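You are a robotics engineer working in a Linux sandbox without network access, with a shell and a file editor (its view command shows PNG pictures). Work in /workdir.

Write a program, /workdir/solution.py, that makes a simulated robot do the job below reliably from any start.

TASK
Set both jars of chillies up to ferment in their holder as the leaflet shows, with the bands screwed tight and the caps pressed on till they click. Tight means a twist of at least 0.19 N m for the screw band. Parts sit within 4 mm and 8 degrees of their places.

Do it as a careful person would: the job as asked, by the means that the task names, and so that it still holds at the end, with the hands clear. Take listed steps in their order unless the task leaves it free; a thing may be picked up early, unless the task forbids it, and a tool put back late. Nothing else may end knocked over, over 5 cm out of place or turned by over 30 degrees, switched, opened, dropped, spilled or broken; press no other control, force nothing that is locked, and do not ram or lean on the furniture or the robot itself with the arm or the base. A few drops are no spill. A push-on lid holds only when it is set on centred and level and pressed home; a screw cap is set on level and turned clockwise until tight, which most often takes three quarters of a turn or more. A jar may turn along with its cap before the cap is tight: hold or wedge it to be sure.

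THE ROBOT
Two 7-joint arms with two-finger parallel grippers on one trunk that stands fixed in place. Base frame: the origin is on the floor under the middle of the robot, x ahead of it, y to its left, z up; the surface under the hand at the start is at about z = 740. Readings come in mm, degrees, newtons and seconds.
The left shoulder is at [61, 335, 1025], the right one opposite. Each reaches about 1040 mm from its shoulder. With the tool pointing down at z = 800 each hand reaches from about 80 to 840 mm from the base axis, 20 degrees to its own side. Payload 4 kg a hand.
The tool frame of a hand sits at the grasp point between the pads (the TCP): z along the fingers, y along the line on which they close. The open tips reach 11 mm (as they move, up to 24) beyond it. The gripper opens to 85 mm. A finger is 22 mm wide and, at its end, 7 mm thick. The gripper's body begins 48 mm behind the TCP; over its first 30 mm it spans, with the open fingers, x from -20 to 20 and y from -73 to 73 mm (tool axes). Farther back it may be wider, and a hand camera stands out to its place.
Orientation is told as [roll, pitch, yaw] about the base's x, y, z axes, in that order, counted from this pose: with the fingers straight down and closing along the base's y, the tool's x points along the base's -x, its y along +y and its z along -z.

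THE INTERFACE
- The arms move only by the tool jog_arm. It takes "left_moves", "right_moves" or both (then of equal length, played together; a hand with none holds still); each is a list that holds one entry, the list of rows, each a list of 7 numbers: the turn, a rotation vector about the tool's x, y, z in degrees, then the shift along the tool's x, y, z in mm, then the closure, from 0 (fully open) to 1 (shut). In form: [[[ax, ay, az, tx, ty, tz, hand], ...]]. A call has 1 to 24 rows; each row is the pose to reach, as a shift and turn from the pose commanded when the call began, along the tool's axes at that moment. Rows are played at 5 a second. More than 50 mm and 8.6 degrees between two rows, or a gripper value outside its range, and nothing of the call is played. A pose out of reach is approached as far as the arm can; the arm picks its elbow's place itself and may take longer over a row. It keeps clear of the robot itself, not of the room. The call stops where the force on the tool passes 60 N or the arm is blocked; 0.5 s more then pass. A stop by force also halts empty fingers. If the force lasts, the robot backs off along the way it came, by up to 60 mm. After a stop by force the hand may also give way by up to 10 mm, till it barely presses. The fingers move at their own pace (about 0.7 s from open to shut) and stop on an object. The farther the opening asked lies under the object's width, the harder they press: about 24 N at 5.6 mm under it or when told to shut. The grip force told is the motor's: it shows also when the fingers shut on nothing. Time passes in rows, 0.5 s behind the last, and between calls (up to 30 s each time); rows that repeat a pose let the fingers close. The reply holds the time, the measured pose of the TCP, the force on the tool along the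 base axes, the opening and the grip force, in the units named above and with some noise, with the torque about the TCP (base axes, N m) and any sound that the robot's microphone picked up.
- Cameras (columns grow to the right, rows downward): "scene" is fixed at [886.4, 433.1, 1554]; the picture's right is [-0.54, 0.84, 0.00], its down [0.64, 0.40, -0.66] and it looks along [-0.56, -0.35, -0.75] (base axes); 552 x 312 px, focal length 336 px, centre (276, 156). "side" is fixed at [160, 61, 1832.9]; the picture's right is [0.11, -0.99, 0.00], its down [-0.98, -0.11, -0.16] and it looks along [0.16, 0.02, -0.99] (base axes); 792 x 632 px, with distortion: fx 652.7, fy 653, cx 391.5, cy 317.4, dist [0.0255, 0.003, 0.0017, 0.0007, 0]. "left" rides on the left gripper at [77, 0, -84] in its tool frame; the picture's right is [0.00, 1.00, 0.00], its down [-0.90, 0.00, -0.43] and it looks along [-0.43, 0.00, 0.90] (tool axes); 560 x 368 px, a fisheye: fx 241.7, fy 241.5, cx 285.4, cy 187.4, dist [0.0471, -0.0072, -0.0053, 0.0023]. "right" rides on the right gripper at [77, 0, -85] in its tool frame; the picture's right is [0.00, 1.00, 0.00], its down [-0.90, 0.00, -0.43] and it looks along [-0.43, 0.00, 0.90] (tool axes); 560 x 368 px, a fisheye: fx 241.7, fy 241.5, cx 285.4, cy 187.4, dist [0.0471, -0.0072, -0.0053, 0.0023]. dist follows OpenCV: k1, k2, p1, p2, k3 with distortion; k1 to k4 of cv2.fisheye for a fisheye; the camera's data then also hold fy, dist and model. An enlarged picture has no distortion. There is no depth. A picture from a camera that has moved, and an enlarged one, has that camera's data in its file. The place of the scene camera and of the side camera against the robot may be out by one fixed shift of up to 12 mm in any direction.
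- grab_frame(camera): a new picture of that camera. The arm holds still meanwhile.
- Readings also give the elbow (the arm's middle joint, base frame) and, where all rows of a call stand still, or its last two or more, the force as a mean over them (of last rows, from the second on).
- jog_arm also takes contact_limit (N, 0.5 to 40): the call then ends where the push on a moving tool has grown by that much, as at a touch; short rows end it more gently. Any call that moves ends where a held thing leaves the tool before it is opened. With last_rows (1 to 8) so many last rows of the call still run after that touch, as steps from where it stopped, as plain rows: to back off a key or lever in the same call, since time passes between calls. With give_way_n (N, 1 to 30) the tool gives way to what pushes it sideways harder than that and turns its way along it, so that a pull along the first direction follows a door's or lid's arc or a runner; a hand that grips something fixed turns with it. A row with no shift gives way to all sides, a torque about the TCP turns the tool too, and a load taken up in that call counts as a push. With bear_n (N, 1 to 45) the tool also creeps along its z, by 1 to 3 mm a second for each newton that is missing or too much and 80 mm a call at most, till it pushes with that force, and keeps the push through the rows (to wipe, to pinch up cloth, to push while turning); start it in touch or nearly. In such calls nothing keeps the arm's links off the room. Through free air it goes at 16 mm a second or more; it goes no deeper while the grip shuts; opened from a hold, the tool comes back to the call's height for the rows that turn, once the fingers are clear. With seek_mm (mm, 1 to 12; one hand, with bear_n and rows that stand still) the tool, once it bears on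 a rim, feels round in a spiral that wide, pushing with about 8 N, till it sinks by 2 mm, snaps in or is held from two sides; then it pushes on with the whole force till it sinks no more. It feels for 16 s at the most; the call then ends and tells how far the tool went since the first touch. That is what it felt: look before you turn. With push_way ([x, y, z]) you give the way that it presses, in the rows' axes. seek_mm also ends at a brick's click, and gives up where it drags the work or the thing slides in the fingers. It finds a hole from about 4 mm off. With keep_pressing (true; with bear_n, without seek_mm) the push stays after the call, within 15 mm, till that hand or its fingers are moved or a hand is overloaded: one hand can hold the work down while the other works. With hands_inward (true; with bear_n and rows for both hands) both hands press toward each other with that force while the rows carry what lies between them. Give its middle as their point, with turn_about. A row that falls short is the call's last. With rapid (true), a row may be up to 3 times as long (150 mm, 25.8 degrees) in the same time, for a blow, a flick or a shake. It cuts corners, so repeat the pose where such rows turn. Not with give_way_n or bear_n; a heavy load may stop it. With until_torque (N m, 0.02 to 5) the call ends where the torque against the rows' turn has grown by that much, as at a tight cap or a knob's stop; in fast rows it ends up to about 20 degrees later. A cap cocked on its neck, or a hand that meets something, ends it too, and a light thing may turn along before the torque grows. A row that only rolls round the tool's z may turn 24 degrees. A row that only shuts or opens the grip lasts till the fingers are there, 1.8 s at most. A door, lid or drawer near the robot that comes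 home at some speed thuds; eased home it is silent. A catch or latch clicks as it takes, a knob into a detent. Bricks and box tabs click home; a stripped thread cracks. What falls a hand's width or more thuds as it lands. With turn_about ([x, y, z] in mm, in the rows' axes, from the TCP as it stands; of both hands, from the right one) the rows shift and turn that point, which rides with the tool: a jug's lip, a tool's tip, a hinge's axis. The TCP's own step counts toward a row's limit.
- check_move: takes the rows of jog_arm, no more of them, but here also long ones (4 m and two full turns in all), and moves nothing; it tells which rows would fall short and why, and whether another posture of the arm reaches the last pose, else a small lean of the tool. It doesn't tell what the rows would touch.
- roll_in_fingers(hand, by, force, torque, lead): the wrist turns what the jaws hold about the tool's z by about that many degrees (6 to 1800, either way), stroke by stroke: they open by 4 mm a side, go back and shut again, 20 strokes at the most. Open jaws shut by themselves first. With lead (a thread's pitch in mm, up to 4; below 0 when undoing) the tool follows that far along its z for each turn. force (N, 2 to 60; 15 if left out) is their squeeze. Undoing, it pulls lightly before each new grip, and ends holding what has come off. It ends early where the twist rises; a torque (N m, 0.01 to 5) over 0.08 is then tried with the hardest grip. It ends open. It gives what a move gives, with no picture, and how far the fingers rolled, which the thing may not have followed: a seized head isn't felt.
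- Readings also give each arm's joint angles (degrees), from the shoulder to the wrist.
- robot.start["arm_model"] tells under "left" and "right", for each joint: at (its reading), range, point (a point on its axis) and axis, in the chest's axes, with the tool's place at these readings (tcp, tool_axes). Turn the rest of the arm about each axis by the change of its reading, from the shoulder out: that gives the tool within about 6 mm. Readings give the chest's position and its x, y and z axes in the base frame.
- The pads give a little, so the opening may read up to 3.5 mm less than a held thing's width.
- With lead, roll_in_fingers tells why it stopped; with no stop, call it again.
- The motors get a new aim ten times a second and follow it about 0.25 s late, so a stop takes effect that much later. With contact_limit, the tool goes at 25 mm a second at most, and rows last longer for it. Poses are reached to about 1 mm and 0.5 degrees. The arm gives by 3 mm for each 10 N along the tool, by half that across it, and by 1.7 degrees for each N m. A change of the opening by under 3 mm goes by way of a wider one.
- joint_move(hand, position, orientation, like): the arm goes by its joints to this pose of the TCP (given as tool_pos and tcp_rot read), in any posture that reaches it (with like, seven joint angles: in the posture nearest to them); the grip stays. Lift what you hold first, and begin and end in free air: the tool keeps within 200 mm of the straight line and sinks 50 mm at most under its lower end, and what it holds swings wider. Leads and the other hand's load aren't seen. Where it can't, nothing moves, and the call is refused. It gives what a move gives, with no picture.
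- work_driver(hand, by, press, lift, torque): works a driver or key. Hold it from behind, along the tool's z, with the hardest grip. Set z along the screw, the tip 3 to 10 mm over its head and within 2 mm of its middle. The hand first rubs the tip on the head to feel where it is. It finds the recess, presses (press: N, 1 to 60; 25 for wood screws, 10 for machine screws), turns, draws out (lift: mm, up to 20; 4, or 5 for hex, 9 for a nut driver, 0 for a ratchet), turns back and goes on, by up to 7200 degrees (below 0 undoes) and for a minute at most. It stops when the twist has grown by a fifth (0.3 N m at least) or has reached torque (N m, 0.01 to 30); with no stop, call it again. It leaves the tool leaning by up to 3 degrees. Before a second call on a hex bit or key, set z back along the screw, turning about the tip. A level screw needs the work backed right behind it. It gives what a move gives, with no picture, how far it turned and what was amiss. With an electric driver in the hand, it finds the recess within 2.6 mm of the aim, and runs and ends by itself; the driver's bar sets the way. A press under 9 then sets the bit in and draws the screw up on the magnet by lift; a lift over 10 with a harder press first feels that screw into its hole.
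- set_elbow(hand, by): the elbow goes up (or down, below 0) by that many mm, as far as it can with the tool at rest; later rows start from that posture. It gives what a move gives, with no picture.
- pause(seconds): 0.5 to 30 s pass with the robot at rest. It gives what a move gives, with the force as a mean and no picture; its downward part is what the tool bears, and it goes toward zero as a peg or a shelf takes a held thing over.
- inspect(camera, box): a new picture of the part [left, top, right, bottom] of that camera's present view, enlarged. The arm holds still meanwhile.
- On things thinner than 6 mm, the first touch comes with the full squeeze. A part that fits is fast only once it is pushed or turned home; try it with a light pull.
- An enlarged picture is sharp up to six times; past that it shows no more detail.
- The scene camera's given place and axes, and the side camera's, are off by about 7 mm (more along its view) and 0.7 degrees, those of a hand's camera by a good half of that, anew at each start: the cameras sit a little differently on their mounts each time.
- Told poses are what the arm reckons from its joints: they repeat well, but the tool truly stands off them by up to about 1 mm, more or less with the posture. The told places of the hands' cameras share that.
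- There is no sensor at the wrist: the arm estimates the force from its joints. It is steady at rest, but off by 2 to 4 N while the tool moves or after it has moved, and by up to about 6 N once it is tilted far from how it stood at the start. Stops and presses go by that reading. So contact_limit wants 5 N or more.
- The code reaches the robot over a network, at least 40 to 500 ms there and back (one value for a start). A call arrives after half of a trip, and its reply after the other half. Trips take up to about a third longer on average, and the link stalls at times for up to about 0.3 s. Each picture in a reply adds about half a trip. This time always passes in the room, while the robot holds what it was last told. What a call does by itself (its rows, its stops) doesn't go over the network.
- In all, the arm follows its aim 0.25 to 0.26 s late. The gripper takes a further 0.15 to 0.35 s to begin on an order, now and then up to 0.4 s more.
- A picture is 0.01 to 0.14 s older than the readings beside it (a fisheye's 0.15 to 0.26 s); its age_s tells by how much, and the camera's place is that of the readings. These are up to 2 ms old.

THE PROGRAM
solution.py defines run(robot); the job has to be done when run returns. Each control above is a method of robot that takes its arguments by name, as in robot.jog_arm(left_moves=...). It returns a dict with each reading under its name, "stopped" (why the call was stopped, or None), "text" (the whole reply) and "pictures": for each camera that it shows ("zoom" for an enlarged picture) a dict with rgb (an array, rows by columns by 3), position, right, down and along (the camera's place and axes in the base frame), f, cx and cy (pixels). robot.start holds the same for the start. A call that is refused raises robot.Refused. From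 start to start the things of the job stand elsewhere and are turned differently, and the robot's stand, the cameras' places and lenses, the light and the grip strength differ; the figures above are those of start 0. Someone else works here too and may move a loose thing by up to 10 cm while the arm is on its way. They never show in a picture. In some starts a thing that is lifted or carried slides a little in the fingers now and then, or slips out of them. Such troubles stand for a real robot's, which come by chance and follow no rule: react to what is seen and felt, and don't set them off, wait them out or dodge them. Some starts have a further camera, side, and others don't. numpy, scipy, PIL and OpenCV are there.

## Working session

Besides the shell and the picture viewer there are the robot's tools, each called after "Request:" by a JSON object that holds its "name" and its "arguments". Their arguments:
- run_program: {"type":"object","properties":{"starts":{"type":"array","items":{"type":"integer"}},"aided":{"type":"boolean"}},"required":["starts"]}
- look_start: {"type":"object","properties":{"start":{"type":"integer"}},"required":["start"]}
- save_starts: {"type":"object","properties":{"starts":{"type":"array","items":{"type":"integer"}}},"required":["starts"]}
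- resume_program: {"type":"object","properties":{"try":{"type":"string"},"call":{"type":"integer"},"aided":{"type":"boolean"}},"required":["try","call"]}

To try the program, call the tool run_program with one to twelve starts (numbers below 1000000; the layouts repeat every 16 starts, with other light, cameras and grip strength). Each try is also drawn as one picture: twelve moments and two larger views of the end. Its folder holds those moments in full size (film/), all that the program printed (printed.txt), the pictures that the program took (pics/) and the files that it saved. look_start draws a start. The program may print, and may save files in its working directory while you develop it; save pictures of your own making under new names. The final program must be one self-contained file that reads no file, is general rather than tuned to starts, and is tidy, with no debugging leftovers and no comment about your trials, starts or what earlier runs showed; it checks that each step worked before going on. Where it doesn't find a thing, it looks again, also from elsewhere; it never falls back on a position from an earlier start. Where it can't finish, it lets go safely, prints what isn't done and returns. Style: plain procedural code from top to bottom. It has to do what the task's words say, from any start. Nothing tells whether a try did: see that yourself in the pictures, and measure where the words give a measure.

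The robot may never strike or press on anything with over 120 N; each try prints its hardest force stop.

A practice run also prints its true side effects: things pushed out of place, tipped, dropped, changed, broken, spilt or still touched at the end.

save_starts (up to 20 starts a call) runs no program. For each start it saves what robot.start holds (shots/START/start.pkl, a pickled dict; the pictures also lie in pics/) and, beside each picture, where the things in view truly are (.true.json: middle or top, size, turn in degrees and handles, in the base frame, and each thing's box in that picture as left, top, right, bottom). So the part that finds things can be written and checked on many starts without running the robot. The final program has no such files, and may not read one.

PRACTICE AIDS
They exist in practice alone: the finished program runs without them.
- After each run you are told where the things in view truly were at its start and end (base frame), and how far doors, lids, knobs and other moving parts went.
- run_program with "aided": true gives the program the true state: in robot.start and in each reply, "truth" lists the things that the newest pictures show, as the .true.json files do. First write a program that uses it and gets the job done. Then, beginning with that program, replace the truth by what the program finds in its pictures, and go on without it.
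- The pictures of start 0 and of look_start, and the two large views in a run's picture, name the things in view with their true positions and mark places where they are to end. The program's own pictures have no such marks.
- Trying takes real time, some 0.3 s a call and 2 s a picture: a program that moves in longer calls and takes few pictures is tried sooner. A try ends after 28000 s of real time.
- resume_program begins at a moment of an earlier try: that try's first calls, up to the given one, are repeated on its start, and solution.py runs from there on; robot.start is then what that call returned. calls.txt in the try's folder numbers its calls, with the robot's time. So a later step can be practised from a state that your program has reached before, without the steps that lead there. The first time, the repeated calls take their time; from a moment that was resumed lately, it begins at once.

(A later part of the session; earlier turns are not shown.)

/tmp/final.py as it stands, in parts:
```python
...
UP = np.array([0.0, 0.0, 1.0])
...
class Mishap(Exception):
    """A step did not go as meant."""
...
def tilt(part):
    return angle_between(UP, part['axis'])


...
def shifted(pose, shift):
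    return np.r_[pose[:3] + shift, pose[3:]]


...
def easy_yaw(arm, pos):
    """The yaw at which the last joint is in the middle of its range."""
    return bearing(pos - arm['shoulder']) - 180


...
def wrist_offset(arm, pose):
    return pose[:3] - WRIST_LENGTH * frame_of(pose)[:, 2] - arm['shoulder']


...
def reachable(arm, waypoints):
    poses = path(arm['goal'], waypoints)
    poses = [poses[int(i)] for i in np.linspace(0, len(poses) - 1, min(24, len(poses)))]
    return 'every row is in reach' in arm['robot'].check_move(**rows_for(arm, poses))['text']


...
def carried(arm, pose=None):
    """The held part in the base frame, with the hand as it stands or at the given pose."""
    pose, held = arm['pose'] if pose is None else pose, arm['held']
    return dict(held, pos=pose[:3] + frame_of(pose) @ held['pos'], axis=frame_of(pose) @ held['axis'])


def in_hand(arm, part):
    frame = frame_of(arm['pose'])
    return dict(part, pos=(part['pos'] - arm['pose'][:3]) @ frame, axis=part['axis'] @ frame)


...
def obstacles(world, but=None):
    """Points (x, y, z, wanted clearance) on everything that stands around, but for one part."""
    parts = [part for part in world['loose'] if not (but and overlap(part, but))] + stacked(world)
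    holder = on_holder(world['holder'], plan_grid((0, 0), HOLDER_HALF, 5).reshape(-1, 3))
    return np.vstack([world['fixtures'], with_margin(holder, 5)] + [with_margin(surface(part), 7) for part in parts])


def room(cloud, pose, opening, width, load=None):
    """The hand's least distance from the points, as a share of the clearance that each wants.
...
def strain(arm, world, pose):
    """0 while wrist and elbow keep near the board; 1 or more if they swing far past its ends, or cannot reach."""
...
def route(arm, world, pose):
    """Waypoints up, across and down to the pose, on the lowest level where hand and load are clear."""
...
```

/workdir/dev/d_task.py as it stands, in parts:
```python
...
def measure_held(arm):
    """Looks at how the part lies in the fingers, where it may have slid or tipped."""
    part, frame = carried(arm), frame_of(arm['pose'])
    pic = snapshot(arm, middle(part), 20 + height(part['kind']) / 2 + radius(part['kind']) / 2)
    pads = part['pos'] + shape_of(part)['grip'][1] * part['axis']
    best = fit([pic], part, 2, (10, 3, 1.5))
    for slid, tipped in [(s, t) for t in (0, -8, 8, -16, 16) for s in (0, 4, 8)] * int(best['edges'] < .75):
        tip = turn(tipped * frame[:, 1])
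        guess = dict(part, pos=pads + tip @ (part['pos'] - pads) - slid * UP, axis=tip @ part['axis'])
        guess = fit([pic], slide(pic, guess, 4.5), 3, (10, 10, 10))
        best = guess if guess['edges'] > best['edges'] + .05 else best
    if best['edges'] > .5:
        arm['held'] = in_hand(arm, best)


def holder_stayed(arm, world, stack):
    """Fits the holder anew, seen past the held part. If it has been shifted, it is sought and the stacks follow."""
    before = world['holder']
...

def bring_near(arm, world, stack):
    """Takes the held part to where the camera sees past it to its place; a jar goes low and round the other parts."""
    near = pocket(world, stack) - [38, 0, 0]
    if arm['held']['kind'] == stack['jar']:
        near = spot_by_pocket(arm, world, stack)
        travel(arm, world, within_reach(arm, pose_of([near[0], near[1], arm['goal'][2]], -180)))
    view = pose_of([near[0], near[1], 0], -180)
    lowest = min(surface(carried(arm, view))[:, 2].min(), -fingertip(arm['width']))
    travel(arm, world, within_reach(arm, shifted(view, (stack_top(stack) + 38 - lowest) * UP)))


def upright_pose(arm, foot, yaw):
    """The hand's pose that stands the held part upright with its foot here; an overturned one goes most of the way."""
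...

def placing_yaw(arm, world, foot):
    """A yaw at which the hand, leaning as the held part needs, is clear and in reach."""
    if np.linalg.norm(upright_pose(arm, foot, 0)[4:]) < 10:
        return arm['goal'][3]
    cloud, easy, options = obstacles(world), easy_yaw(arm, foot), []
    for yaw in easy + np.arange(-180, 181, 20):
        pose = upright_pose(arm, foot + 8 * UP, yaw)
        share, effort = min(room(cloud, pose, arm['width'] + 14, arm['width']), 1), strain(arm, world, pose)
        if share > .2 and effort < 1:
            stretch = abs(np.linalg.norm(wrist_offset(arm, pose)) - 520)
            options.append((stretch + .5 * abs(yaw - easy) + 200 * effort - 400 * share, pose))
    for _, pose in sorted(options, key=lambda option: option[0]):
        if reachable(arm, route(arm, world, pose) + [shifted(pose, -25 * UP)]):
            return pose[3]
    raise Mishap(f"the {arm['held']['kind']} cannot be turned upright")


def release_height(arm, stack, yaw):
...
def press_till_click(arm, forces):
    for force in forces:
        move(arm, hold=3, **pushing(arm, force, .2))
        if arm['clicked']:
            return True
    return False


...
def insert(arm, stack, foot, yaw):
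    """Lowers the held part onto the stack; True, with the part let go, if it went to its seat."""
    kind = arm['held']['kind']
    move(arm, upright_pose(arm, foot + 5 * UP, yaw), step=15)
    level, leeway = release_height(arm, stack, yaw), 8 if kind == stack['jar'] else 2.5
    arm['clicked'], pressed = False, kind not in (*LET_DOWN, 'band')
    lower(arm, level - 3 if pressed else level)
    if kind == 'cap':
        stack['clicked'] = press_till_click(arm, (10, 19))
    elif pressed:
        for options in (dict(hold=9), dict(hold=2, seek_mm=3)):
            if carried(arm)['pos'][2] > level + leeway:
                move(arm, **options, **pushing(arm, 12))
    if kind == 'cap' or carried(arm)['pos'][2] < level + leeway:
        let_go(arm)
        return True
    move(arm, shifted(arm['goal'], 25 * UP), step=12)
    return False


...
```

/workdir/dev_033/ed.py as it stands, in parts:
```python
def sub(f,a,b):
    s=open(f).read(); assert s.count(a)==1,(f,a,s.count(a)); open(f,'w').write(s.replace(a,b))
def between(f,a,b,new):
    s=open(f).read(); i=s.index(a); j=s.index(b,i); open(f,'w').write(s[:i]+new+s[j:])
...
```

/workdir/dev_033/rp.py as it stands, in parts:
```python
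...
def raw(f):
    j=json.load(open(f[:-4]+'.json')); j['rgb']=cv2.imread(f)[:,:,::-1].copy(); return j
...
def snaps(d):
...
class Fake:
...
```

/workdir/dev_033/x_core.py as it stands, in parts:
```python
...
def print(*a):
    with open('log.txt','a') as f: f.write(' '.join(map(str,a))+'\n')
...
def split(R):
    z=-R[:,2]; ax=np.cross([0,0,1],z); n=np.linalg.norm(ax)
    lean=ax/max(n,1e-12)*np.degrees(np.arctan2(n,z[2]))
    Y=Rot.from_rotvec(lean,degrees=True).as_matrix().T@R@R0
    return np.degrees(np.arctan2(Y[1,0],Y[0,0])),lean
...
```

View /tmp/m215.png

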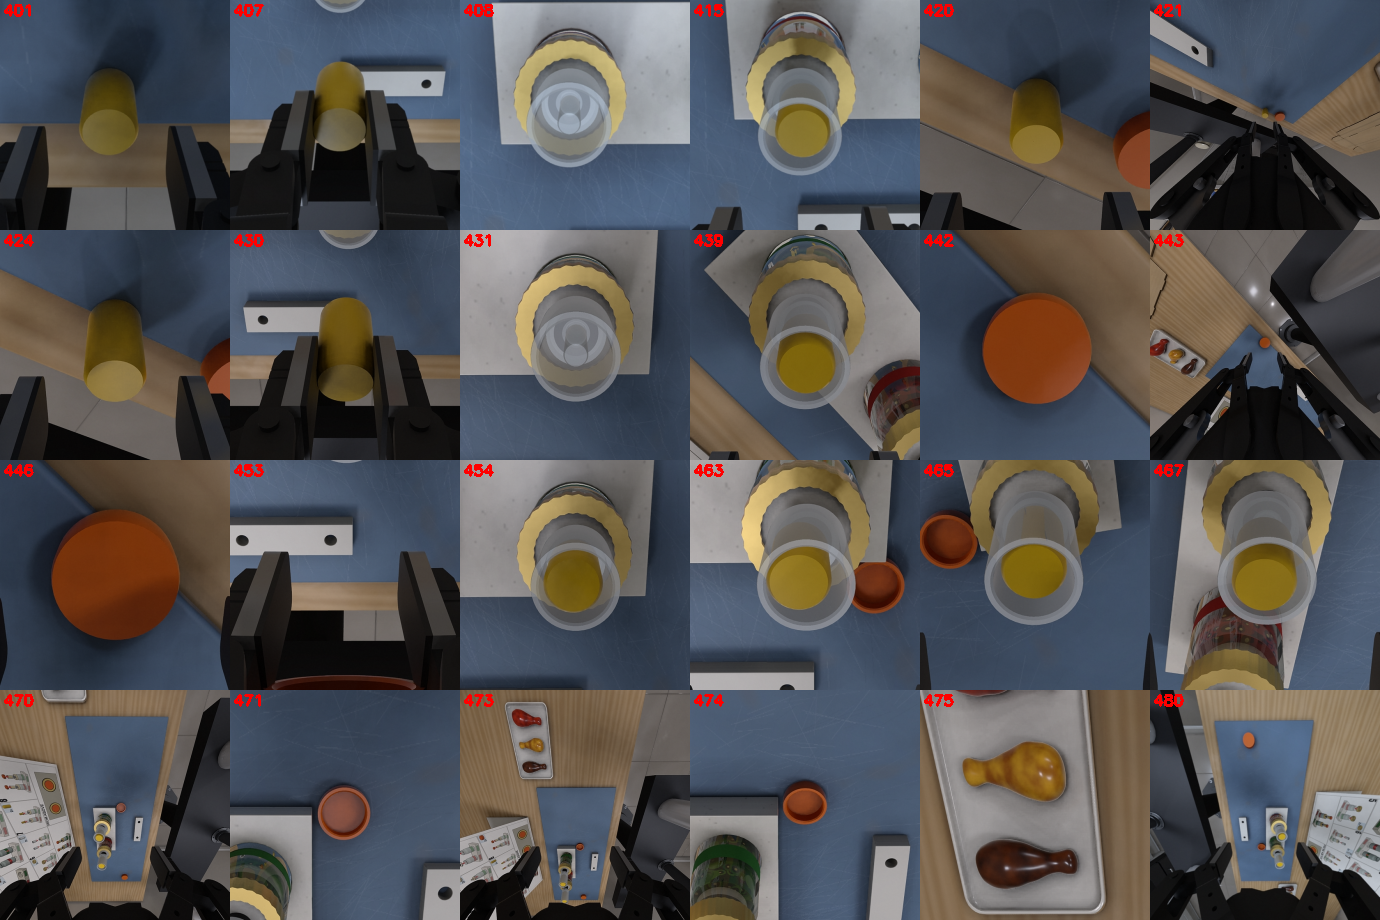

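```bash
cd /workdir && python3 - <<'E'
import glob,re,collections
D=collections.defaultdict(list)
for f in sorted(glob.glob('runs/0[2-4]*/log.txt')):
    L=open(f).read().split('\n')
    for i,l in enumerate(L):
        m=re.search(r'HELD (red jar|green jar|\w+) .*tilt ([\d.]+) score ([\d.]+)',l)
        if m: D[m[1]].append((float(m[3]),f.split('/')[1],l.split()[0]))
for k,v in D.items(): print(k,len(v),sorted(v)[:7])
print()
for f in sorted(glob.glob('runs/0[2-4]*/log.txt')):
    L=open(f).read().split('\n'); kind=None
    for i,l in enumerate(L):
        if '=====' in l: kind=l.split()[-1]
        if kind=='cap' and 'LOWER' in l:
            nxt=' '.join(L[i-2:i+4])
            print(f.split('/')[1][:3]+f.split('start')[1][:3], re.search(r'above ([-\d.]+)',l)[1], ''.join('S' if 'snap' in x else '-' for x in L[i-1:i+4]), end=' | ')
E
echo; grep -h "cap" runs/03*/printed.txt runs/04[0-3]*/printed.txt | sort | uniq -c; cat dev/build.sh; grep -n "measure_held\|def insert\|def lower\|placing_yaw" dev/z*.py
```

```text
band 75 [(0.81, '027_start163', '231'), (0.86, '032_start183', '217'), (0.89, '020_start115', '12'), (0.89, '021_start115', '12'), (0.89, '027_start163', '281'), (0.89, '027_start167', '232'), (0.91, '024_start143', '220')]
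green jar 127 [(0.58, '024_start143', '94'), (0.61, '022_start128', '84'), (0.64, '022_start137', '85'), (0.65, '022_start129', '792'), (0.66, '022_start129', '394'), (0.68, '022_start129', '703'), (0.69, '022_start129', '386')]
red jar 135 [(0.49, '024_start148', '112'), (0.51, '024_start148', '122'), (0.52, '024_start148', '126'), (0.53, '032_start176', '111'), (0.56, '023_start129', '49'), (0.56, '024_start113', '113'), (0.57, '032_start177', '109')]
weight 99 [(0.39, '029_start167', '209'), (0.48, '029_start144', '211'), (0.49, '024_start136', '170'), (0.57, '032_start178', '132'), (0.6, '027_start163', '160'), (0.6, '030_start167', '247'), (0.67, '022_start131', '155')]
lid 99 [(0.4, '029_start167', '461'), (0.4, '029_start167', '471'), (0.49, '031_start154', '370'), (0.49, '031_start157', '340'), (0.5, '030_start149', '351'), (0.51, '029_start144', '295'), (0.51, '030_start163', '299')]
cup 71 [(0.84, '032_start177', '364'), (0.86, '022_start140', '457'), (0.86, '024_start140', '347'), (0.86, '027_start172', '452'), (0.96, '044_start215', '322'), (0.97, '024_start136', '355'), (0.97, '024_start148', '353')]
bell 71 [(0.64, '022_start128', '394'), (0.72, '022_start141', '380'), (0.73, '024_start140', '390'), (0.74, '022_start135', '351'), (0.74, '024_start113', '375'), (0.75, '022_start137', '359'), (0.75, '022_start139', '362')]
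cap 71 [(0.95, '022_start135', '392'), (0.96, '022_start141', '400'), (0.96, '027_start163', '421'), (0.96, '032_start174', '433'), (0.96, '032_start180', '448'), (0.96, '032_start183', '405'), (0.97, '022_start133', '378')]

022128 4.2 S---- | 022128 3.3 S---- | 022130 4.5 S---- | 022130 4.3 S---- | 022131 4.0 S---- | 022131 4.8 S---- | 022133 4.2 S---- | 022133 3.8 S---- | 022135 3.8 S---- | 022135 3.9 S---- | 022136 5.1 ----- | 022137 3.6 S---- | 022137 3.9 S---- | 022138 5.3 ----- | 022138 4.2 S---- | 022139 4.1 S---- | 022139 4.0 S---- | 022140 4.5 S---- | 022140 3.9 S---- | 022141 4.5 S---- | 022141 4.3 S---- | 024113 4.0 S---- | 024113 4.1 S---- | 024129 3.9 S---- | 024129 5.1 S---- | 024136 4.4 S---- | 024136 3.7 S---- | 024140 4.0 S---- | 024140 4.0 S---- | 024142 4.1 S---- | 024142 3.8 S---- | 024143 4.0 S---- | 024143 4.1 S---- | 024144 3.8 S---- | 024144 4.5 S---- | 024148 4.1 S---- | 024148 3.8 S---- | 027163 3.4 S---- | 027163 3.9 S---- | 027167 4.3 S---- | 027167 3.9 S---- | 027172 3.8 S---- | 027172 4.6 S---- | 032173 4.3 S---- | 032173 3.6 S---- | 032174 3.6 S---- | 032174 4.1 S---- | 032175 3.9 S---- | 032175 4.1 S---- | 032176 3.9 S---- | 032176 4.2 S---- | 032177 4.2 S---- | 032177 4.4 S---- | 032178 4.3 S---- | 032178 4.4 S---- | 032179 3.7 S---- | 032179 3.7 S---- | 032180 3.7 S---- | 032180 4.7 S---- | 032181 3.8 S---- | 032181 4.0 S---- | 032182 3.9 S---- | 032182 4.5 S---- | 032183 3.5 S---- | 032183 3.9 S---- | 032184 4.9 S---- | 032184 3.9 S---- | 044209 3.6 S---- | 044209 12.2 --S-- | 044215 4.0 S---- | 044215 3.1 S---- | 
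      1 Not done: green jar: the cap was not heard to click
      1 Not done: red jar: the cap and all after it are not in place
      1 Not done: red jar: the cap was not heard to click
      1 green jar: the cap fell beside its place
      1 green jar: the cap has been moved
      3 green jar: the cap sits askew
      1 red jar: no clear grasp of the cap was found
      2 red jar: the cap is not where it was
      9 red jar: the cap sits askew
      1 red jar: the fingers did not close on the cap
#!/bin/bash
cd /workdir; cat dev/a_head.py dev/b_vis.py dev/c_arm.py dev/d_task.py > /tmp/final.py
if [ "$1" = final ]; then cp /tmp/final.py solution.py; else cat /tmp/final.py dev/z_debug.py > solution.py; [ -n "$1" ] && echo "$1" >> solution.py; fi
python3 -c "import ast;ast.parse(open('solution.py').read())"; python3 -m pyflakes /tmp/final.py 2>/dev/null; wc -l /tmp/final.py
68:_wrap('measure_held', lambda r, dt, arm: _log('  HELD', _desc(carried(arm)), 'tool', arm['held']['pos'], np.degrees(arm['held']['axis'][:2])), lambda arm: _log('  prior', arm['held']['pos'], np.degrees(arm['held']['axis'][:2])))
88:    global grasp_options, measure_held
89:    real, kind = (grasp_options, measure_held), part['kind']
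98:    grasp_options, measure_held = opts, lambda arm: None
106:    grasp_options, measure_held = real
```

```bash
cd /workdir && cp -r dev dev_043 && python3 - <<'E'
import glob,re,collections
C=collections.Counter(); N=collections.Counter()
for f in sorted(glob.glob('runs/0[2-4]*/log.txt')):
    L=open(f).read().split('\n'); prior=None
    for l in L:
        if ' prior ' in l: prior=l.split(' prior ')[1].strip()
        m=re.search(r'HELD (red jar|green jar|\w+) .* tool (.*)',l)
        if m:
            N[m[1]]+=1
            if m[2].strip()==prior: C[m[1]]+=1; print(f,l[:150]) if 'jar' not in m[1] else 0
print(C,N)
E
sed -n 72,140p dev/z_debug.py; ls runs/044_start209/*.pkl | tr '\n' ' '; cat dev/ed.py
```

```text
runs/029_start167/log.txt  209  336.4   HELD weight [476.8 -95.1 900.5] tilt 0.6 score 0.39 | err [-1.2 -5.2 -1.5] tilt 108 yaw -152.0 tool [-1.6 -0.1 43.6] [0.1 0.3]
runs/029_start167/log.txt  461  685.4   HELD lid [482.   14.9 900.3] tilt 0.2 score 0.40 | err [-2.9 -5.1 -0.7] tilt 118 yaw 156.0 tool [ 0.5  0.1 37.3] [ 0.1 -0.2]
runs/029_start167/log.txt  471  715.0   HELD lid [481.2  13.4 900.5] tilt 0.5 score 0.40 | err [-2.8 -5.5 -0.5] tilt 117 yaw 157.0 tool [ 0.5  0.1 37.3] [ 0.1 -0.2]
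Counter({'lid': 2, 'weight': 1}) Counter({'red jar': 135, 'green jar': 127, 'weight': 99, 'lid': 99, 'band': 75, 'cup': 71, 'bell': 71, 'cap': 71})
def _yaws(arm, band):
    if _D['truth'] and _SPY:
        _real_snapshot(arm, middle(band), 70); _log('  YAWS', [(_kind(t['name']), t['yaw']) for t in _D['truth'] if np.hypot(*(t['centre'] - band['pos'])[:2]) < 10 and _kind(t['name']) in ('band', 'red jar', 'green jar')])
_real_snapshot = snapshot
def _rl(r, dt, arm, by, **k):
    if 'bear_n' in k and _D['truth'] and _SPY:
        p = arm['pose'][:3] - 20 * UP
        _real_snapshot(arm, p, 90); y = {_kind(t['name'])[-3:]: t['yaw'] for t in _D['truth'] if np.hypot(*(t['centre'] - p)[:2]) < 20}
        _log('  ROLL', k['bear_n'], y.get('jar'), y.get('and'), 'rel', (y.get('and', 0) - y.get('jar', 0)) % 360, 'Tz', r[arm['side'] + '_wrist_torque'][2], r['stopped'] or '')
_wrap('roll', _rl)
_wrap('tighten', lambda r, dt, arm, band: (_log('  TIGHT', r), _yaws(arm, band)), _yaws)
def _save(arms, world, stack, kind):
    _log('=====', stack['jar'], kind)
    _pk.dump(([{k: v for k, v in a.items() if k != 'robot'} for a in arms], world), open('state_%d.pkl' % _D['calls'], 'wb'))
_wrap('add_part', None, _save)
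def _topple(arms, world, part):
    global grasp_options, measure_held
    real, kind = (grasp_options, measure_held), part['kind']
    def opts(arm, part):
        w, level = SHAPES[kind]['grip']
        for spin in range(0, 360, 15):
            for P in (-40, 40):
                frame = turn(lean_to(part['axis'])) @ turn(spin * UP) @ DOWN @ turn([0, P, 0])
                pos = part['pos'] + 19.5 * part['axis'] - (fingertip(w) - 2) * frame[:, 2]
                pose = pose_from(pos, frame, easy_yaw(arm, pos))
                if frame[2, 0] < 0 and abs(pose[3] - easy_yaw(arm, pos)) < 120: yield .002 * abs(pose[3] - arm['goal'][3]), pose
    grasp_options, measure_held = opts, lambda arm: None
    arm = ranked_arms(arms, part, part['pos'])[0]
    try:
        make_way(arms, arm); take(arm, world, part)
        held = arm['held']; axis = np.array([-np.sign(held['axis'][0]) * np.sin(np.radians(70)), 0, -np.cos(np.radians(70))])
        arm['held'] = dict(held, axis=axis, pos=held['pos'] + 7 * held['axis'] - 24 * axis)
        set_down(arm, world, part['pos']); _log('TOPPLED', kind)
    except Mishap as e: _log('TOPPLE FAILED', e); recover(arm, world)
    grasp_options, measure_held = real
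def _maybe_topple(arms, world, stack, kind):
    if kind in _TOPPLE:
        _TOPPLE.remove(kind)
        for part in of_kind(world['loose'], kind): _topple(arms, world, part)
    if kind == 'band' and _STOP: raise SystemExit
_wrap('add_part', None, _maybe_topple)
_TOPPLE, _STOP = [], False
_run = run
def run(robot):
    robot = _Rob(robot)
    try:
        if _RESUME:
            arms, world = _pk.load(open(_RESUME[0], 'rb')); _D['world'] = world
            for a in arms: a['robot'] = robot; a.setdefault('adrift', True); a.setdefault('clicked', False); a.setdefault('grasp', a['pose']); a.setdefault('joints', [0] * 7)
            for a in arms:
                if len(_RESUME) > 2: note(a, robot.start, _RESUME[2].get(a['side'], a['pose'][3])); a['goal'] = a['pose']; a['parked'] = False
            world.setdefault('failed', []); [(s.setdefault('undone', []), s.setdefault('clicked', False)) for s in world['stacks']]
            for side, kind in _RESUME[1]:
                stack = [s for s in world['stacks'] if s['jar'][0] == side][0]
                arm = add_part(arms, world, stack, kind)
                if kind == 'band': close_band(arm, world, stack)
        else: _run(robot)
    except SystemExit: pass
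    except Exception: print(_tb.format_exc())
_RESUME = _ONLY_SURVEY = _SPY = None
runs/044_start209/snaps.pkl runs/044_start209/state_118.pkl runs/044_start209/state_138.pkl runs/044_start209/state_169.pkl runs/044_start209/state_191.pkl runs/044_start209/state_213.pkl runs/044_start209/state_263.pkl runs/044_start209/state_315.pkl runs/044_start209/state_335.pkl runs/044_start209/state_357.pkl runs/044_start209/state_377.pkl runs/044_start209/state_403.pkl runs/044_start209/state_424.pkl runs/044_start209/state_72.pkl runs/044_start209/state_95.pkl def sub(f,a,b):
    s=open(f).read(); assert s.count(a)==1,(f,a,s.count(a)); open(f,'w').write(s.replace(a,b))
def between(f,a,b,new):
    s=open(f).read(); i=s.index(a); j=s.index(b,i); open(f,'w').write(s[:i]+new+s[j:])
V='/workdir/dev/b_vis.py'; A='/workdir/dev/c_arm.py'; T='/workdir/dev/d_task.py'; H='/workdir/dev/a_head.py'; Z='/workdir/dev/z_debug.py'
```

```bash
cd /workdir && python3 - <<'E'
exec(open('/workdir/dev/ed.py').read())
sub(T,'''    """Looks at how the part lies in the fingers, where it may have slid or tipped."""''',
'''    """Looks at how the part lies in the fingers, where it may have slid or tipped; False if it does not show there."""''')
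sub(T,'''        arm['held'] = in_hand(arm, best)


def holder_stayed''','''        arm['held'] = in_hand(arm, best)
    return best['score'] > .3


def holder_stayed''')
sub(T,'''        bring_near(arm, world, stack)
        measure_held(arm)
''','''        bring_near(arm, world, stack)
        if not measure_held(arm):
            raise Mishap(f'the {kind} is not to be seen at the fingertips')
''')
between(T,'def placing_yaw','    for _, pose in sorted(options, key=lambda option: option[0]):\n        if reachable(arm, route(arm, world, pose) + [shifted(pose, -25','''def placing_yaw(arm, world, foot):
    """A yaw at which the hand, leaning as the held part needs, is clear and in reach.

    With little lean the yaw is kept if it can be: the camera's errors in seeing the part and its place then cancel.
    """
    lean, kept = np.linalg.norm(upright_pose(arm, foot, 0)[4:]), arm['goal'][3]
    if lean < 10:
        return kept
    cloud, easy, options = obstacles(world), easy_yaw(arm, foot), []
    for yaw in np.r_[kept, easy + np.arange(-180, 181, 20)]:
        pose = upright_pose(arm, foot + 8 * UP, yaw)
        share, effort = min(room(cloud, pose, arm['width'] + 14, arm['width']), 1), strain(arm, world, pose)
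        if share > .2 and effort < 1:
            stretch = abs(np.linalg.norm(wrist_offset(arm, pose)) - 520)
            turning = .5 * abs(yaw - easy) + 3 * abs(yaw - kept) * (lean < 25)
            options.append((stretch + turning + 200 * effort - 400 * share, pose))
''')
sub(T,"8 if kind == stack['jar'] else 2.5","{stack['jar']: 8, 'cap': 5}.get(kind, 2.5)")
sub(T,'''        stack['clicked'] = press_till_click(arm, (10, 19))
''','''        stack['clicked'] = press_till_click(arm, (10, 19))
        if not stack['clicked']:
            measure_held(arm)
''')
sub(T,"    if kind == 'cap' or carried(arm)['pos'][2] < level + leeway:","    if stack['clicked'] or carried(arm)['pos'][2] < level + leeway and tilt(carried(arm)) < 7:")
E
diff dev_043/d_task.py dev/d_task.py | head -70; sed -n 1,12p dev/z_debug.py | cut -c1-200; grep -n "def _wrap" -A12 dev/z_debug.py
grep -B6 -A4 "LOWER above 5.1" runs/022_start136/log.txt | cut -c1-260 | tail -11
cat > /tmp/t453.py <<'E'
exec(open('/workdir/dev/rp.py').read())
s=[x for x in snaps('044_start215') if x['call']>=423 and x['call']<=425 and x['by']=='measure_held'][0]
for f in (s['file'],'/workdir/runs/043_start215/pics/453_zoom.png'):
    r=raw(f); print(r['position'])
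    arm=dict(s['arm'],robot=Fake(r),camera=dict(cx=280,cy=180,f=240,rgb=np.zeros((368,560,3))))
    print(measure_held(arm), arm['held'].get('score'))
E
python3 /tmp/t453.py
dev/build.sh "_RESUME=('/workdir/runs/044_start209/state_424.pkl',[('r','cap')])"
```

```text
335c335
<     """Looks at how the part lies in the fingers, where it may have slid or tipped."""
---
>     """Looks at how the part lies in the fingers, where it may have slid or tipped; False if it does not show there."""
346a347
>     return best['score'] > .3
420,422c421,427
<     """A yaw at which the hand, leaning as the held part needs, is clear and in reach."""
<     if np.linalg.norm(upright_pose(arm, foot, 0)[4:]) < 10:
<         return arm['goal'][3]
---
>     """A yaw at which the hand, leaning as the held part needs, is clear and in reach.
> 
>     With little lean the yaw is kept if it can be: the camera's errors in seeing the part and its place then cancel.
>     """
>     lean, kept = np.linalg.norm(upright_pose(arm, foot, 0)[4:]), arm['goal'][3]
>     if lean < 10:
>         return kept
424c429
<     for yaw in easy + np.arange(-180, 181, 20):
---
>     for yaw in np.r_[kept, easy + np.arange(-180, 181, 20)]:
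429c434,435
<             options.append((stretch + .5 * abs(yaw - easy) + 200 * effort - 400 * share, pose))
---
>             turning = .5 * abs(yaw - easy) + 3 * abs(yaw - kept) * (lean < 25)
>             options.append((stretch + turning + 200 * effort - 400 * share, pose))
482c488
<     level, leeway = release_height(arm, stack, yaw), 8 if kind == stack['jar'] else 2.5
---
>     level, leeway = release_height(arm, stack, yaw), {stack['jar']: 8, 'cap': 5}.get(kind, 2.5)
486a493,494
>         if not stack['clicked']:
>             measure_held(arm)
491c499
<     if kind == 'cap' or carried(arm)['pos'][2] < level + leeway:
---
>     if stack['clicked'] or carried(arm)['pos'][2] < level + leeway and tilt(carried(arm)) < 7:
503c511,512
<         measure_held(arm)
---
>         if not measure_held(arm):
>             raise Mishap(f'the {kind} is not to be seen at the fingertips')


# ======== development wrappers
import pickle as _pk, time as _tm, json as _js, builtins as _bi, traceback as _tb
np.set_printoptions(precision=1, suppress=True, linewidth=220)
_D = dict(calls=0, t=0, truth=[], npic=0, world=None, arms=None)
def _log(*a):
    with open('log.txt', 'a') as f: f.write('%4d %6.1f ' % (_D['calls'], _D['t']) + ' '.join(map(str, a)) + '\n')
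def print(*a):
    _log('PRINT', *a); _bi.print('[%d]' % _D['calls'], *a)
class _Rob:
    def __init__(s, r): s.r = r; s.start = r.start; s.Refused = r.Refused
31:def _wrap(name, after=None, before=None):
32-    f = globals()[name]
33-    def g(*a, **k):
34-        if before: before(*a, **k)
35-        t0 = _tm.process_time(); r = f(*a, **k)
36-        if after: after(r, _tm.process_time() - t0, *a, **k)
37-        return r
38-    globals()[name] = g
39-def _mv(r, dt, arm, *w, **k):
40-    s = arm['side']; h = [l for l in r['text'].split('\n') if 'heard' in l or 'seek' in l or 'short' in l]
41-    _log('   mv', s[0], arm['pose'][:6], 'e', (arm['pose'] - w[-1])[:3] if w else '', 'F', r[s + '_contact_force'], 'Tz', r[s + '_wrist_torque'][2], 'w', arm['width'],
42-         {a: b for a, b in k.items() if a not in ('step', 'hold', 'swing', 'push_way')} or '', (r['stopped'] or '')[:70], h or '')
43-    with open('joints.txt', 'a') as f: f.write('%d %s %s %s %s %s\n' % (_D['calls'], s, np.round(arm['pose'][:6]).astype(int).tolist(), np.round(r[s + '_joint angles']).astype(int).tolist(), np.round(r[s + '_elbow']).astype(int).tolist(), _tb.extract_stack()[-3].name))
 337  520.1   HELD cap [433.3 -45.  974.3] tilt 12.8 score 0.99 | err [0.9 0.  2.2] tilt 12 yaw 26.0 tool [ 1.3 -0.  24.2] [-12.5  -0. ]
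 338  520.1   TARGET [469.1 -45.1] pocket [469.8 -45.1]
 340  524.5    mv r [ 469.7  -49.3  985.1 -264.4   12.5    1.5] e [ 0.2 -0.2  0.2] F [1.1, -0.2, -1.1] Tz -0.05 w 38.8   
 341  525.9    mv r [ 469.6  -49.3  960.  -264.9   12.5    1.4] e [ 0.1 -0.2  0.1] F [0.2, 0.5, -0.4] Tz -0.14 w 38.8   
 342  527.9    mv r [ 470.4  -49.6  948.  -264.9   12.5    1.3] e [ 0.9 -0.4  5.2] F [-1.5, -0.1, -1.0] Tz -0.15 w 38.8 {'contact_limit': 6} stopped in row 6 (right hand): the force on the tool changed by as muc ['heard: snap']
 343  529.2    mv r [ 470.5  -49.5  948.  -264.8   12.5    1.1] e [0.1 0.1 5.1] F [-1.2, 0.1, -0.4] Tz -0.17 w 38.8 {'contact_limit': 7} stopped in row 2 (right hand): the force on the tool changed by as muc 
 343  529.2   LOWER above 5.1 foot [470.2 -45.5 162.1]
 344  530.5    mv r [ 469.3  -50.2  947.7 -264.8   13.     0.6] e  F [-0.2, 1.6, 9.7] Tz -0.17 w 38.8 {'bear_n': 10}  
 345  532.5    mv r [ 469.4  -50.2  947.8 -264.8   13.     0.6] e  F [-1.6, 1.1, -1.1] Tz -0.18 w 52.8   
 346  533.7    mv r [ 467.   -51.   975.5 -264.7   12.7    0.9] e [-2.3 -0.8 -7.2] F [0.3, 0.6, -1.8] Tz -0.17 w 52.8   
 347  535.5    mv r [ 468.9  -29.7 1002.6 -265.     0.1   -0.1] e [1.2 0.3 0.1] F [-0.5, -0.1, -0.6] Tz -0.06 w 52.8   
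[561.4, -94.3, 1086.8]
True 0.974852442741394
[562.3, -95.6, 1086.0]
False 0.9925373196601868
1647 /tmp/final.py
```

```bash
cd /workdir && cat > dev/mk_off.sh <<'E'
#!/bin/bash
cd /workdir
dev/build.sh "_RESUME=('/workdir/runs/044_start209/state_424.pkl',[('r','cap')])
_OFF=[np.array([$1,$2])]
_st=sight_target
def sight_target(*a):
    t=_st(*a)
    return t+_OFF.pop() if _OFF and t is not None else t"
E
chmod +x dev/mk_off.sh; dev/mk_off.sh 3.5 0
```

```text
1647 /tmp/final.py
```

Request:
{"name": "resume_program", "arguments": {"try": "044_start209", "call": 424, "aided": true}}

```text
start 209: the program ran to its end; ended at 737 s after 26 calls; force stops 0; side effects: none; picture: runs/045_start209/film.png
truly, at the start (base frame, mm): red chilli jar middle [363.0, 358.0, 800.0], turned -66.0 degrees; pickling weight middle [544.0, 380.0, 763.0], turned 59.0 degrees; grommet lid middle [413.0, 102.0, 762.0], turned 111.0 degrees; airlock cup middle [342.0, 201.0, 783.0], turned -3.0 degrees; airlock bell middle [581.0, 147.0, 768.0], turned -137.0 degrees; green chilli jar middle [469.0, -282.0, 800.0], turned 54.0 degrees; pickling weight middle [575.0, -325.0, 763.0], turned -177.0 degrees; grommet lid middle [288.0, -282.0, 754.0], turned 114.0 degrees; airlock cup middle [285.0, -68.0, 773.0], turned -34.0 degrees; airlock bell middle [544.0, -122.0, 768.0], turned -109.0 degrees; screw band middle [507.0, 287.0, 758.0], turned 104.0 degrees; airlock cap middle [305.0, 139.0, 754.0], turned -61.0 degrees; screw band middle [648.0, -308.0, 754.0], turned -79.0 degrees; airlock cap middle [395.0, -198.0, 756.0], turned -56.0 degrees; jar holder middle [520.0, 10.0, 765.0], turned -90.0 degrees; blue prep board middle [470.0, 10.0, 753.0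], turned -90.0 degrees
truly, at the end (base frame, mm): red chilli jar middle [519.0, 65.0, 812.0], turned -165.0 degrees; pickling weight middle [520.0, 66.0, 845.0], turned 48.0 degrees; grommet lid middle [520.0, 65.0, 868.0], turned 87.0 degrees; airlock cup middle [520.0, 65.0, 898.0], turned 13.0 degrees; airlock bell middle [520.0, 64.0, 910.0], turned -168.0 degrees; green chilli jar middle [521.0, -45.0, 812.0], turned 126.0 degrees; pickling weight middle [520.0, -45.0, 845.0], turned 167.0 degrees; grommet lid middle [520.0, -46.0, 868.0], turned -115.0 degrees; airlock cup middle [520.0, -45.0, 898.0], turned -64.0 degrees; airlock bell middle [521.0, -45.0, 910.0], turned -32.0 degrees; screw band middle [519.0, 65.0, 860.0], turned -117.0 degrees; airlock cap middle [520.0, 65.0, 928.0], turned -30.0 degrees; screw band middle [521.0, -45.0, 860.0], turned 30.0 degrees; airlock cap middle [520.0, -45.0, 928.0], turned -56.0 degrees; jar holder middle [520.0, 10.0, 765.0], turned -90.0 degrees; blue prep board middle [470.0, 10.0, 753.0], turned -90.0 degrees
```

```bash
cd /workdir; grep -A30 HELD runs/045_start209/log.txt | cut -c1-230; dev/mk_off.sh -3.5 0
```

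```text
  14  721.2   HELD cap [487.4  66.4 976.2] tilt 15.0 score 1.00 | err [1.9 0.9 2. ] tilt 14 yaw -29.0 tool [ 3.6 -0.6 22. ] [-14.1   4.6]
  15  721.2   TARGET [521.4  65.6] pocket [521.4  65.7]
  17  724.1    mv l [ 526.6   66.5  977.9 -180.2   -4.4   14.3] e [-0.2 -0.3 -0.2] F [1.0, 1.4, 1.1] Tz 0.09 w 39.2   
  18  725.2    mv l [ 526.7   66.4  958.2 -179.8   -4.8   14. ] e [-0.1 -0.4  0.1] F [0.7, 0.9, 1.1] Tz 0.01 w 39.2   
  19  726.7    mv l [ 526.5   66.5  953.4 -179.8   -4.8   14.1] e [-0.3 -0.3 12.3] F [0.8, 0.5, -0.7] Tz -0.04 w 39.2 {'contact_limit': 6} stopped in row 4 (left hand): the force on the tool changed by as much 
  20  728.4    mv l [ 527.    66.6  949.3 -179.8   -4.8   14. ] e [0.5 0.1 8.2] F [0.2, 0.7, 1.9] Tz -0.06 w 39.2 {'contact_limit': 7} stopped in row 5 (left hand): the force on the tool changed by as much 
  20  728.4   LOWER above 8.1 foot [525.1  65.3 165.1]
  21  729.8    mv l [ 526.7   66.4  948.7 -179.9   -4.9   13.7] e  F [0.1, 1.9, 9.5] Tz -0.05 w 39.2 {'bear_n': 10}  
  22  731.3    mv l [ 525.3   67.7  943.1 -179.9   -4.7   13.6] e  F [2.4, 2.6, 13.9] Tz -0.08 w 39.2 {'bear_n': 19}  ['heard: snap']
  23  733.2    mv l [ 525.5   68.4  943.3 -179.8   -4.6   13.6] e  F [2.7, 0.5, 1.1] Tz -0.13 w 53.2   
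  24  734.5    mv l [ 525.1   68.1  970.4 -179.8   -4.6   14.2] e [-0.2  0.4 -7.7] F [1.6, 1.6, -0.9] Tz -0.03 w 53.2   
  25  736.4    mv l [ 509.7   65.9 1003.6 -180.2   -0.3   -0.1] e [0.  0.4 1.1] F [0.5, 0.1, 0.4] Tz -0.12 w 53.2   
  26  736.4   PLACED cap [521.2  65.3 922.5] tilt 1.3 score 1.00 | err [1.1 0.3 0.5] tilt 0 yaw -30.0 shift [-3.7 -0.3  0.5]
1647 /tmp/final.py
```

```bash
cd /workdir && dev/mk_off.sh -6 0
```

```text
1647 /tmp/final.py
```

Request:
{"name": "resume_program", "arguments": {"try": "044_start209", "call": 424, "aided": true}}

```text
start 209: the program ran to its end; ended at 949 s after 161 calls; force stops 0; side effects: none; picture: runs/046_start209/film.png
truly, at the start (base frame, mm): red chilli jar middle [363.0, 358.0, 800.0], turned -66.0 degrees; pickling weight middle [544.0, 380.0, 763.0], turned 59.0 degrees; grommet lid middle [413.0, 102.0, 762.0], turned 111.0 degrees; airlock cup middle [342.0, 201.0, 783.0], turned -3.0 degrees; airlock bell middle [581.0, 147.0, 768.0], turned -137.0 degrees; green chilli jar middle [469.0, -282.0, 800.0], turned 54.0 degrees; pickling weight middle [575.0, -325.0, 763.0], turned -177.0 degrees; grommet lid middle [288.0, -282.0, 754.0], turned 114.0 degrees; airlock cup middle [285.0, -68.0, 773.0], turned -34.0 degrees; airlock bell middle [544.0, -122.0, 768.0], turned -109.0 degrees; screw band middle [507.0, 287.0, 758.0], turned 104.0 degrees; airlock cap middle [305.0, 139.0, 754.0], turned -61.0 degrees; screw band middle [648.0, -308.0, 754.0], turned -79.0 degrees; airlock cap middle [395.0, -198.0, 756.0], turned -56.0 degrees; jar holder middle [520.0, 10.0, 765.0], turned -90.0 degrees; blue prep board middle [470.0, 10.0, 753.0], turned -90.0 degrees
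truly, at the end (base frame, mm): red chilli jar middle [519.0, 65.0, 812.0], turned -165.0 degrees; pickling weight middle [520.0, 66.0, 845.0], turned 49.0 degrees; grommet lid middle [520.0, 65.0, 868.0], turned 88.0 degrees; airlock cup middle [519.0, 65.0, 898.0], turned 19.0 degrees; airlock bell middle [519.0, 64.0, 910.0], turned -162.0 degrees; green chilli jar middle [521.0, -45.0, 812.0], turned 126.0 degrees; grommet lid middle [520.0, -46.0, 868.0], turned -115.0 degrees; airlock cup middle [520.0, -45.0, 898.0], turned -64.0 degrees; screw band middle [519.0, 65.0, 860.0], turned -117.0 degrees; airlock cap middle [522.0, 58.0, 937.0], turned -77.0 degrees; screw band middle [521.0, -45.0, 860.0], turned 30.0 degrees; airlock cap middle [520.0, -45.0, 928.0], turned -56.0 degrees; jar holder middle [520.0, 10.0, 765.0], turned -90.0 degrees; blue prep board middle [470.0, 10.0, 753.0], turned -90.0 degrees; yellow drumette middle [620.0, -499.0, 759.0], turned -2.0 degrees; brown drumette middle [620.0, -438.0, 758.0], turned -176.0 degrees
[45] red jar: the cap sits askew
[51] red jar: the cap is not where it was
[60] red jar: the fingers met something beside the cap
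[111] red jar: the cap sits askew
[124] red jar: the cap is not where it was
```

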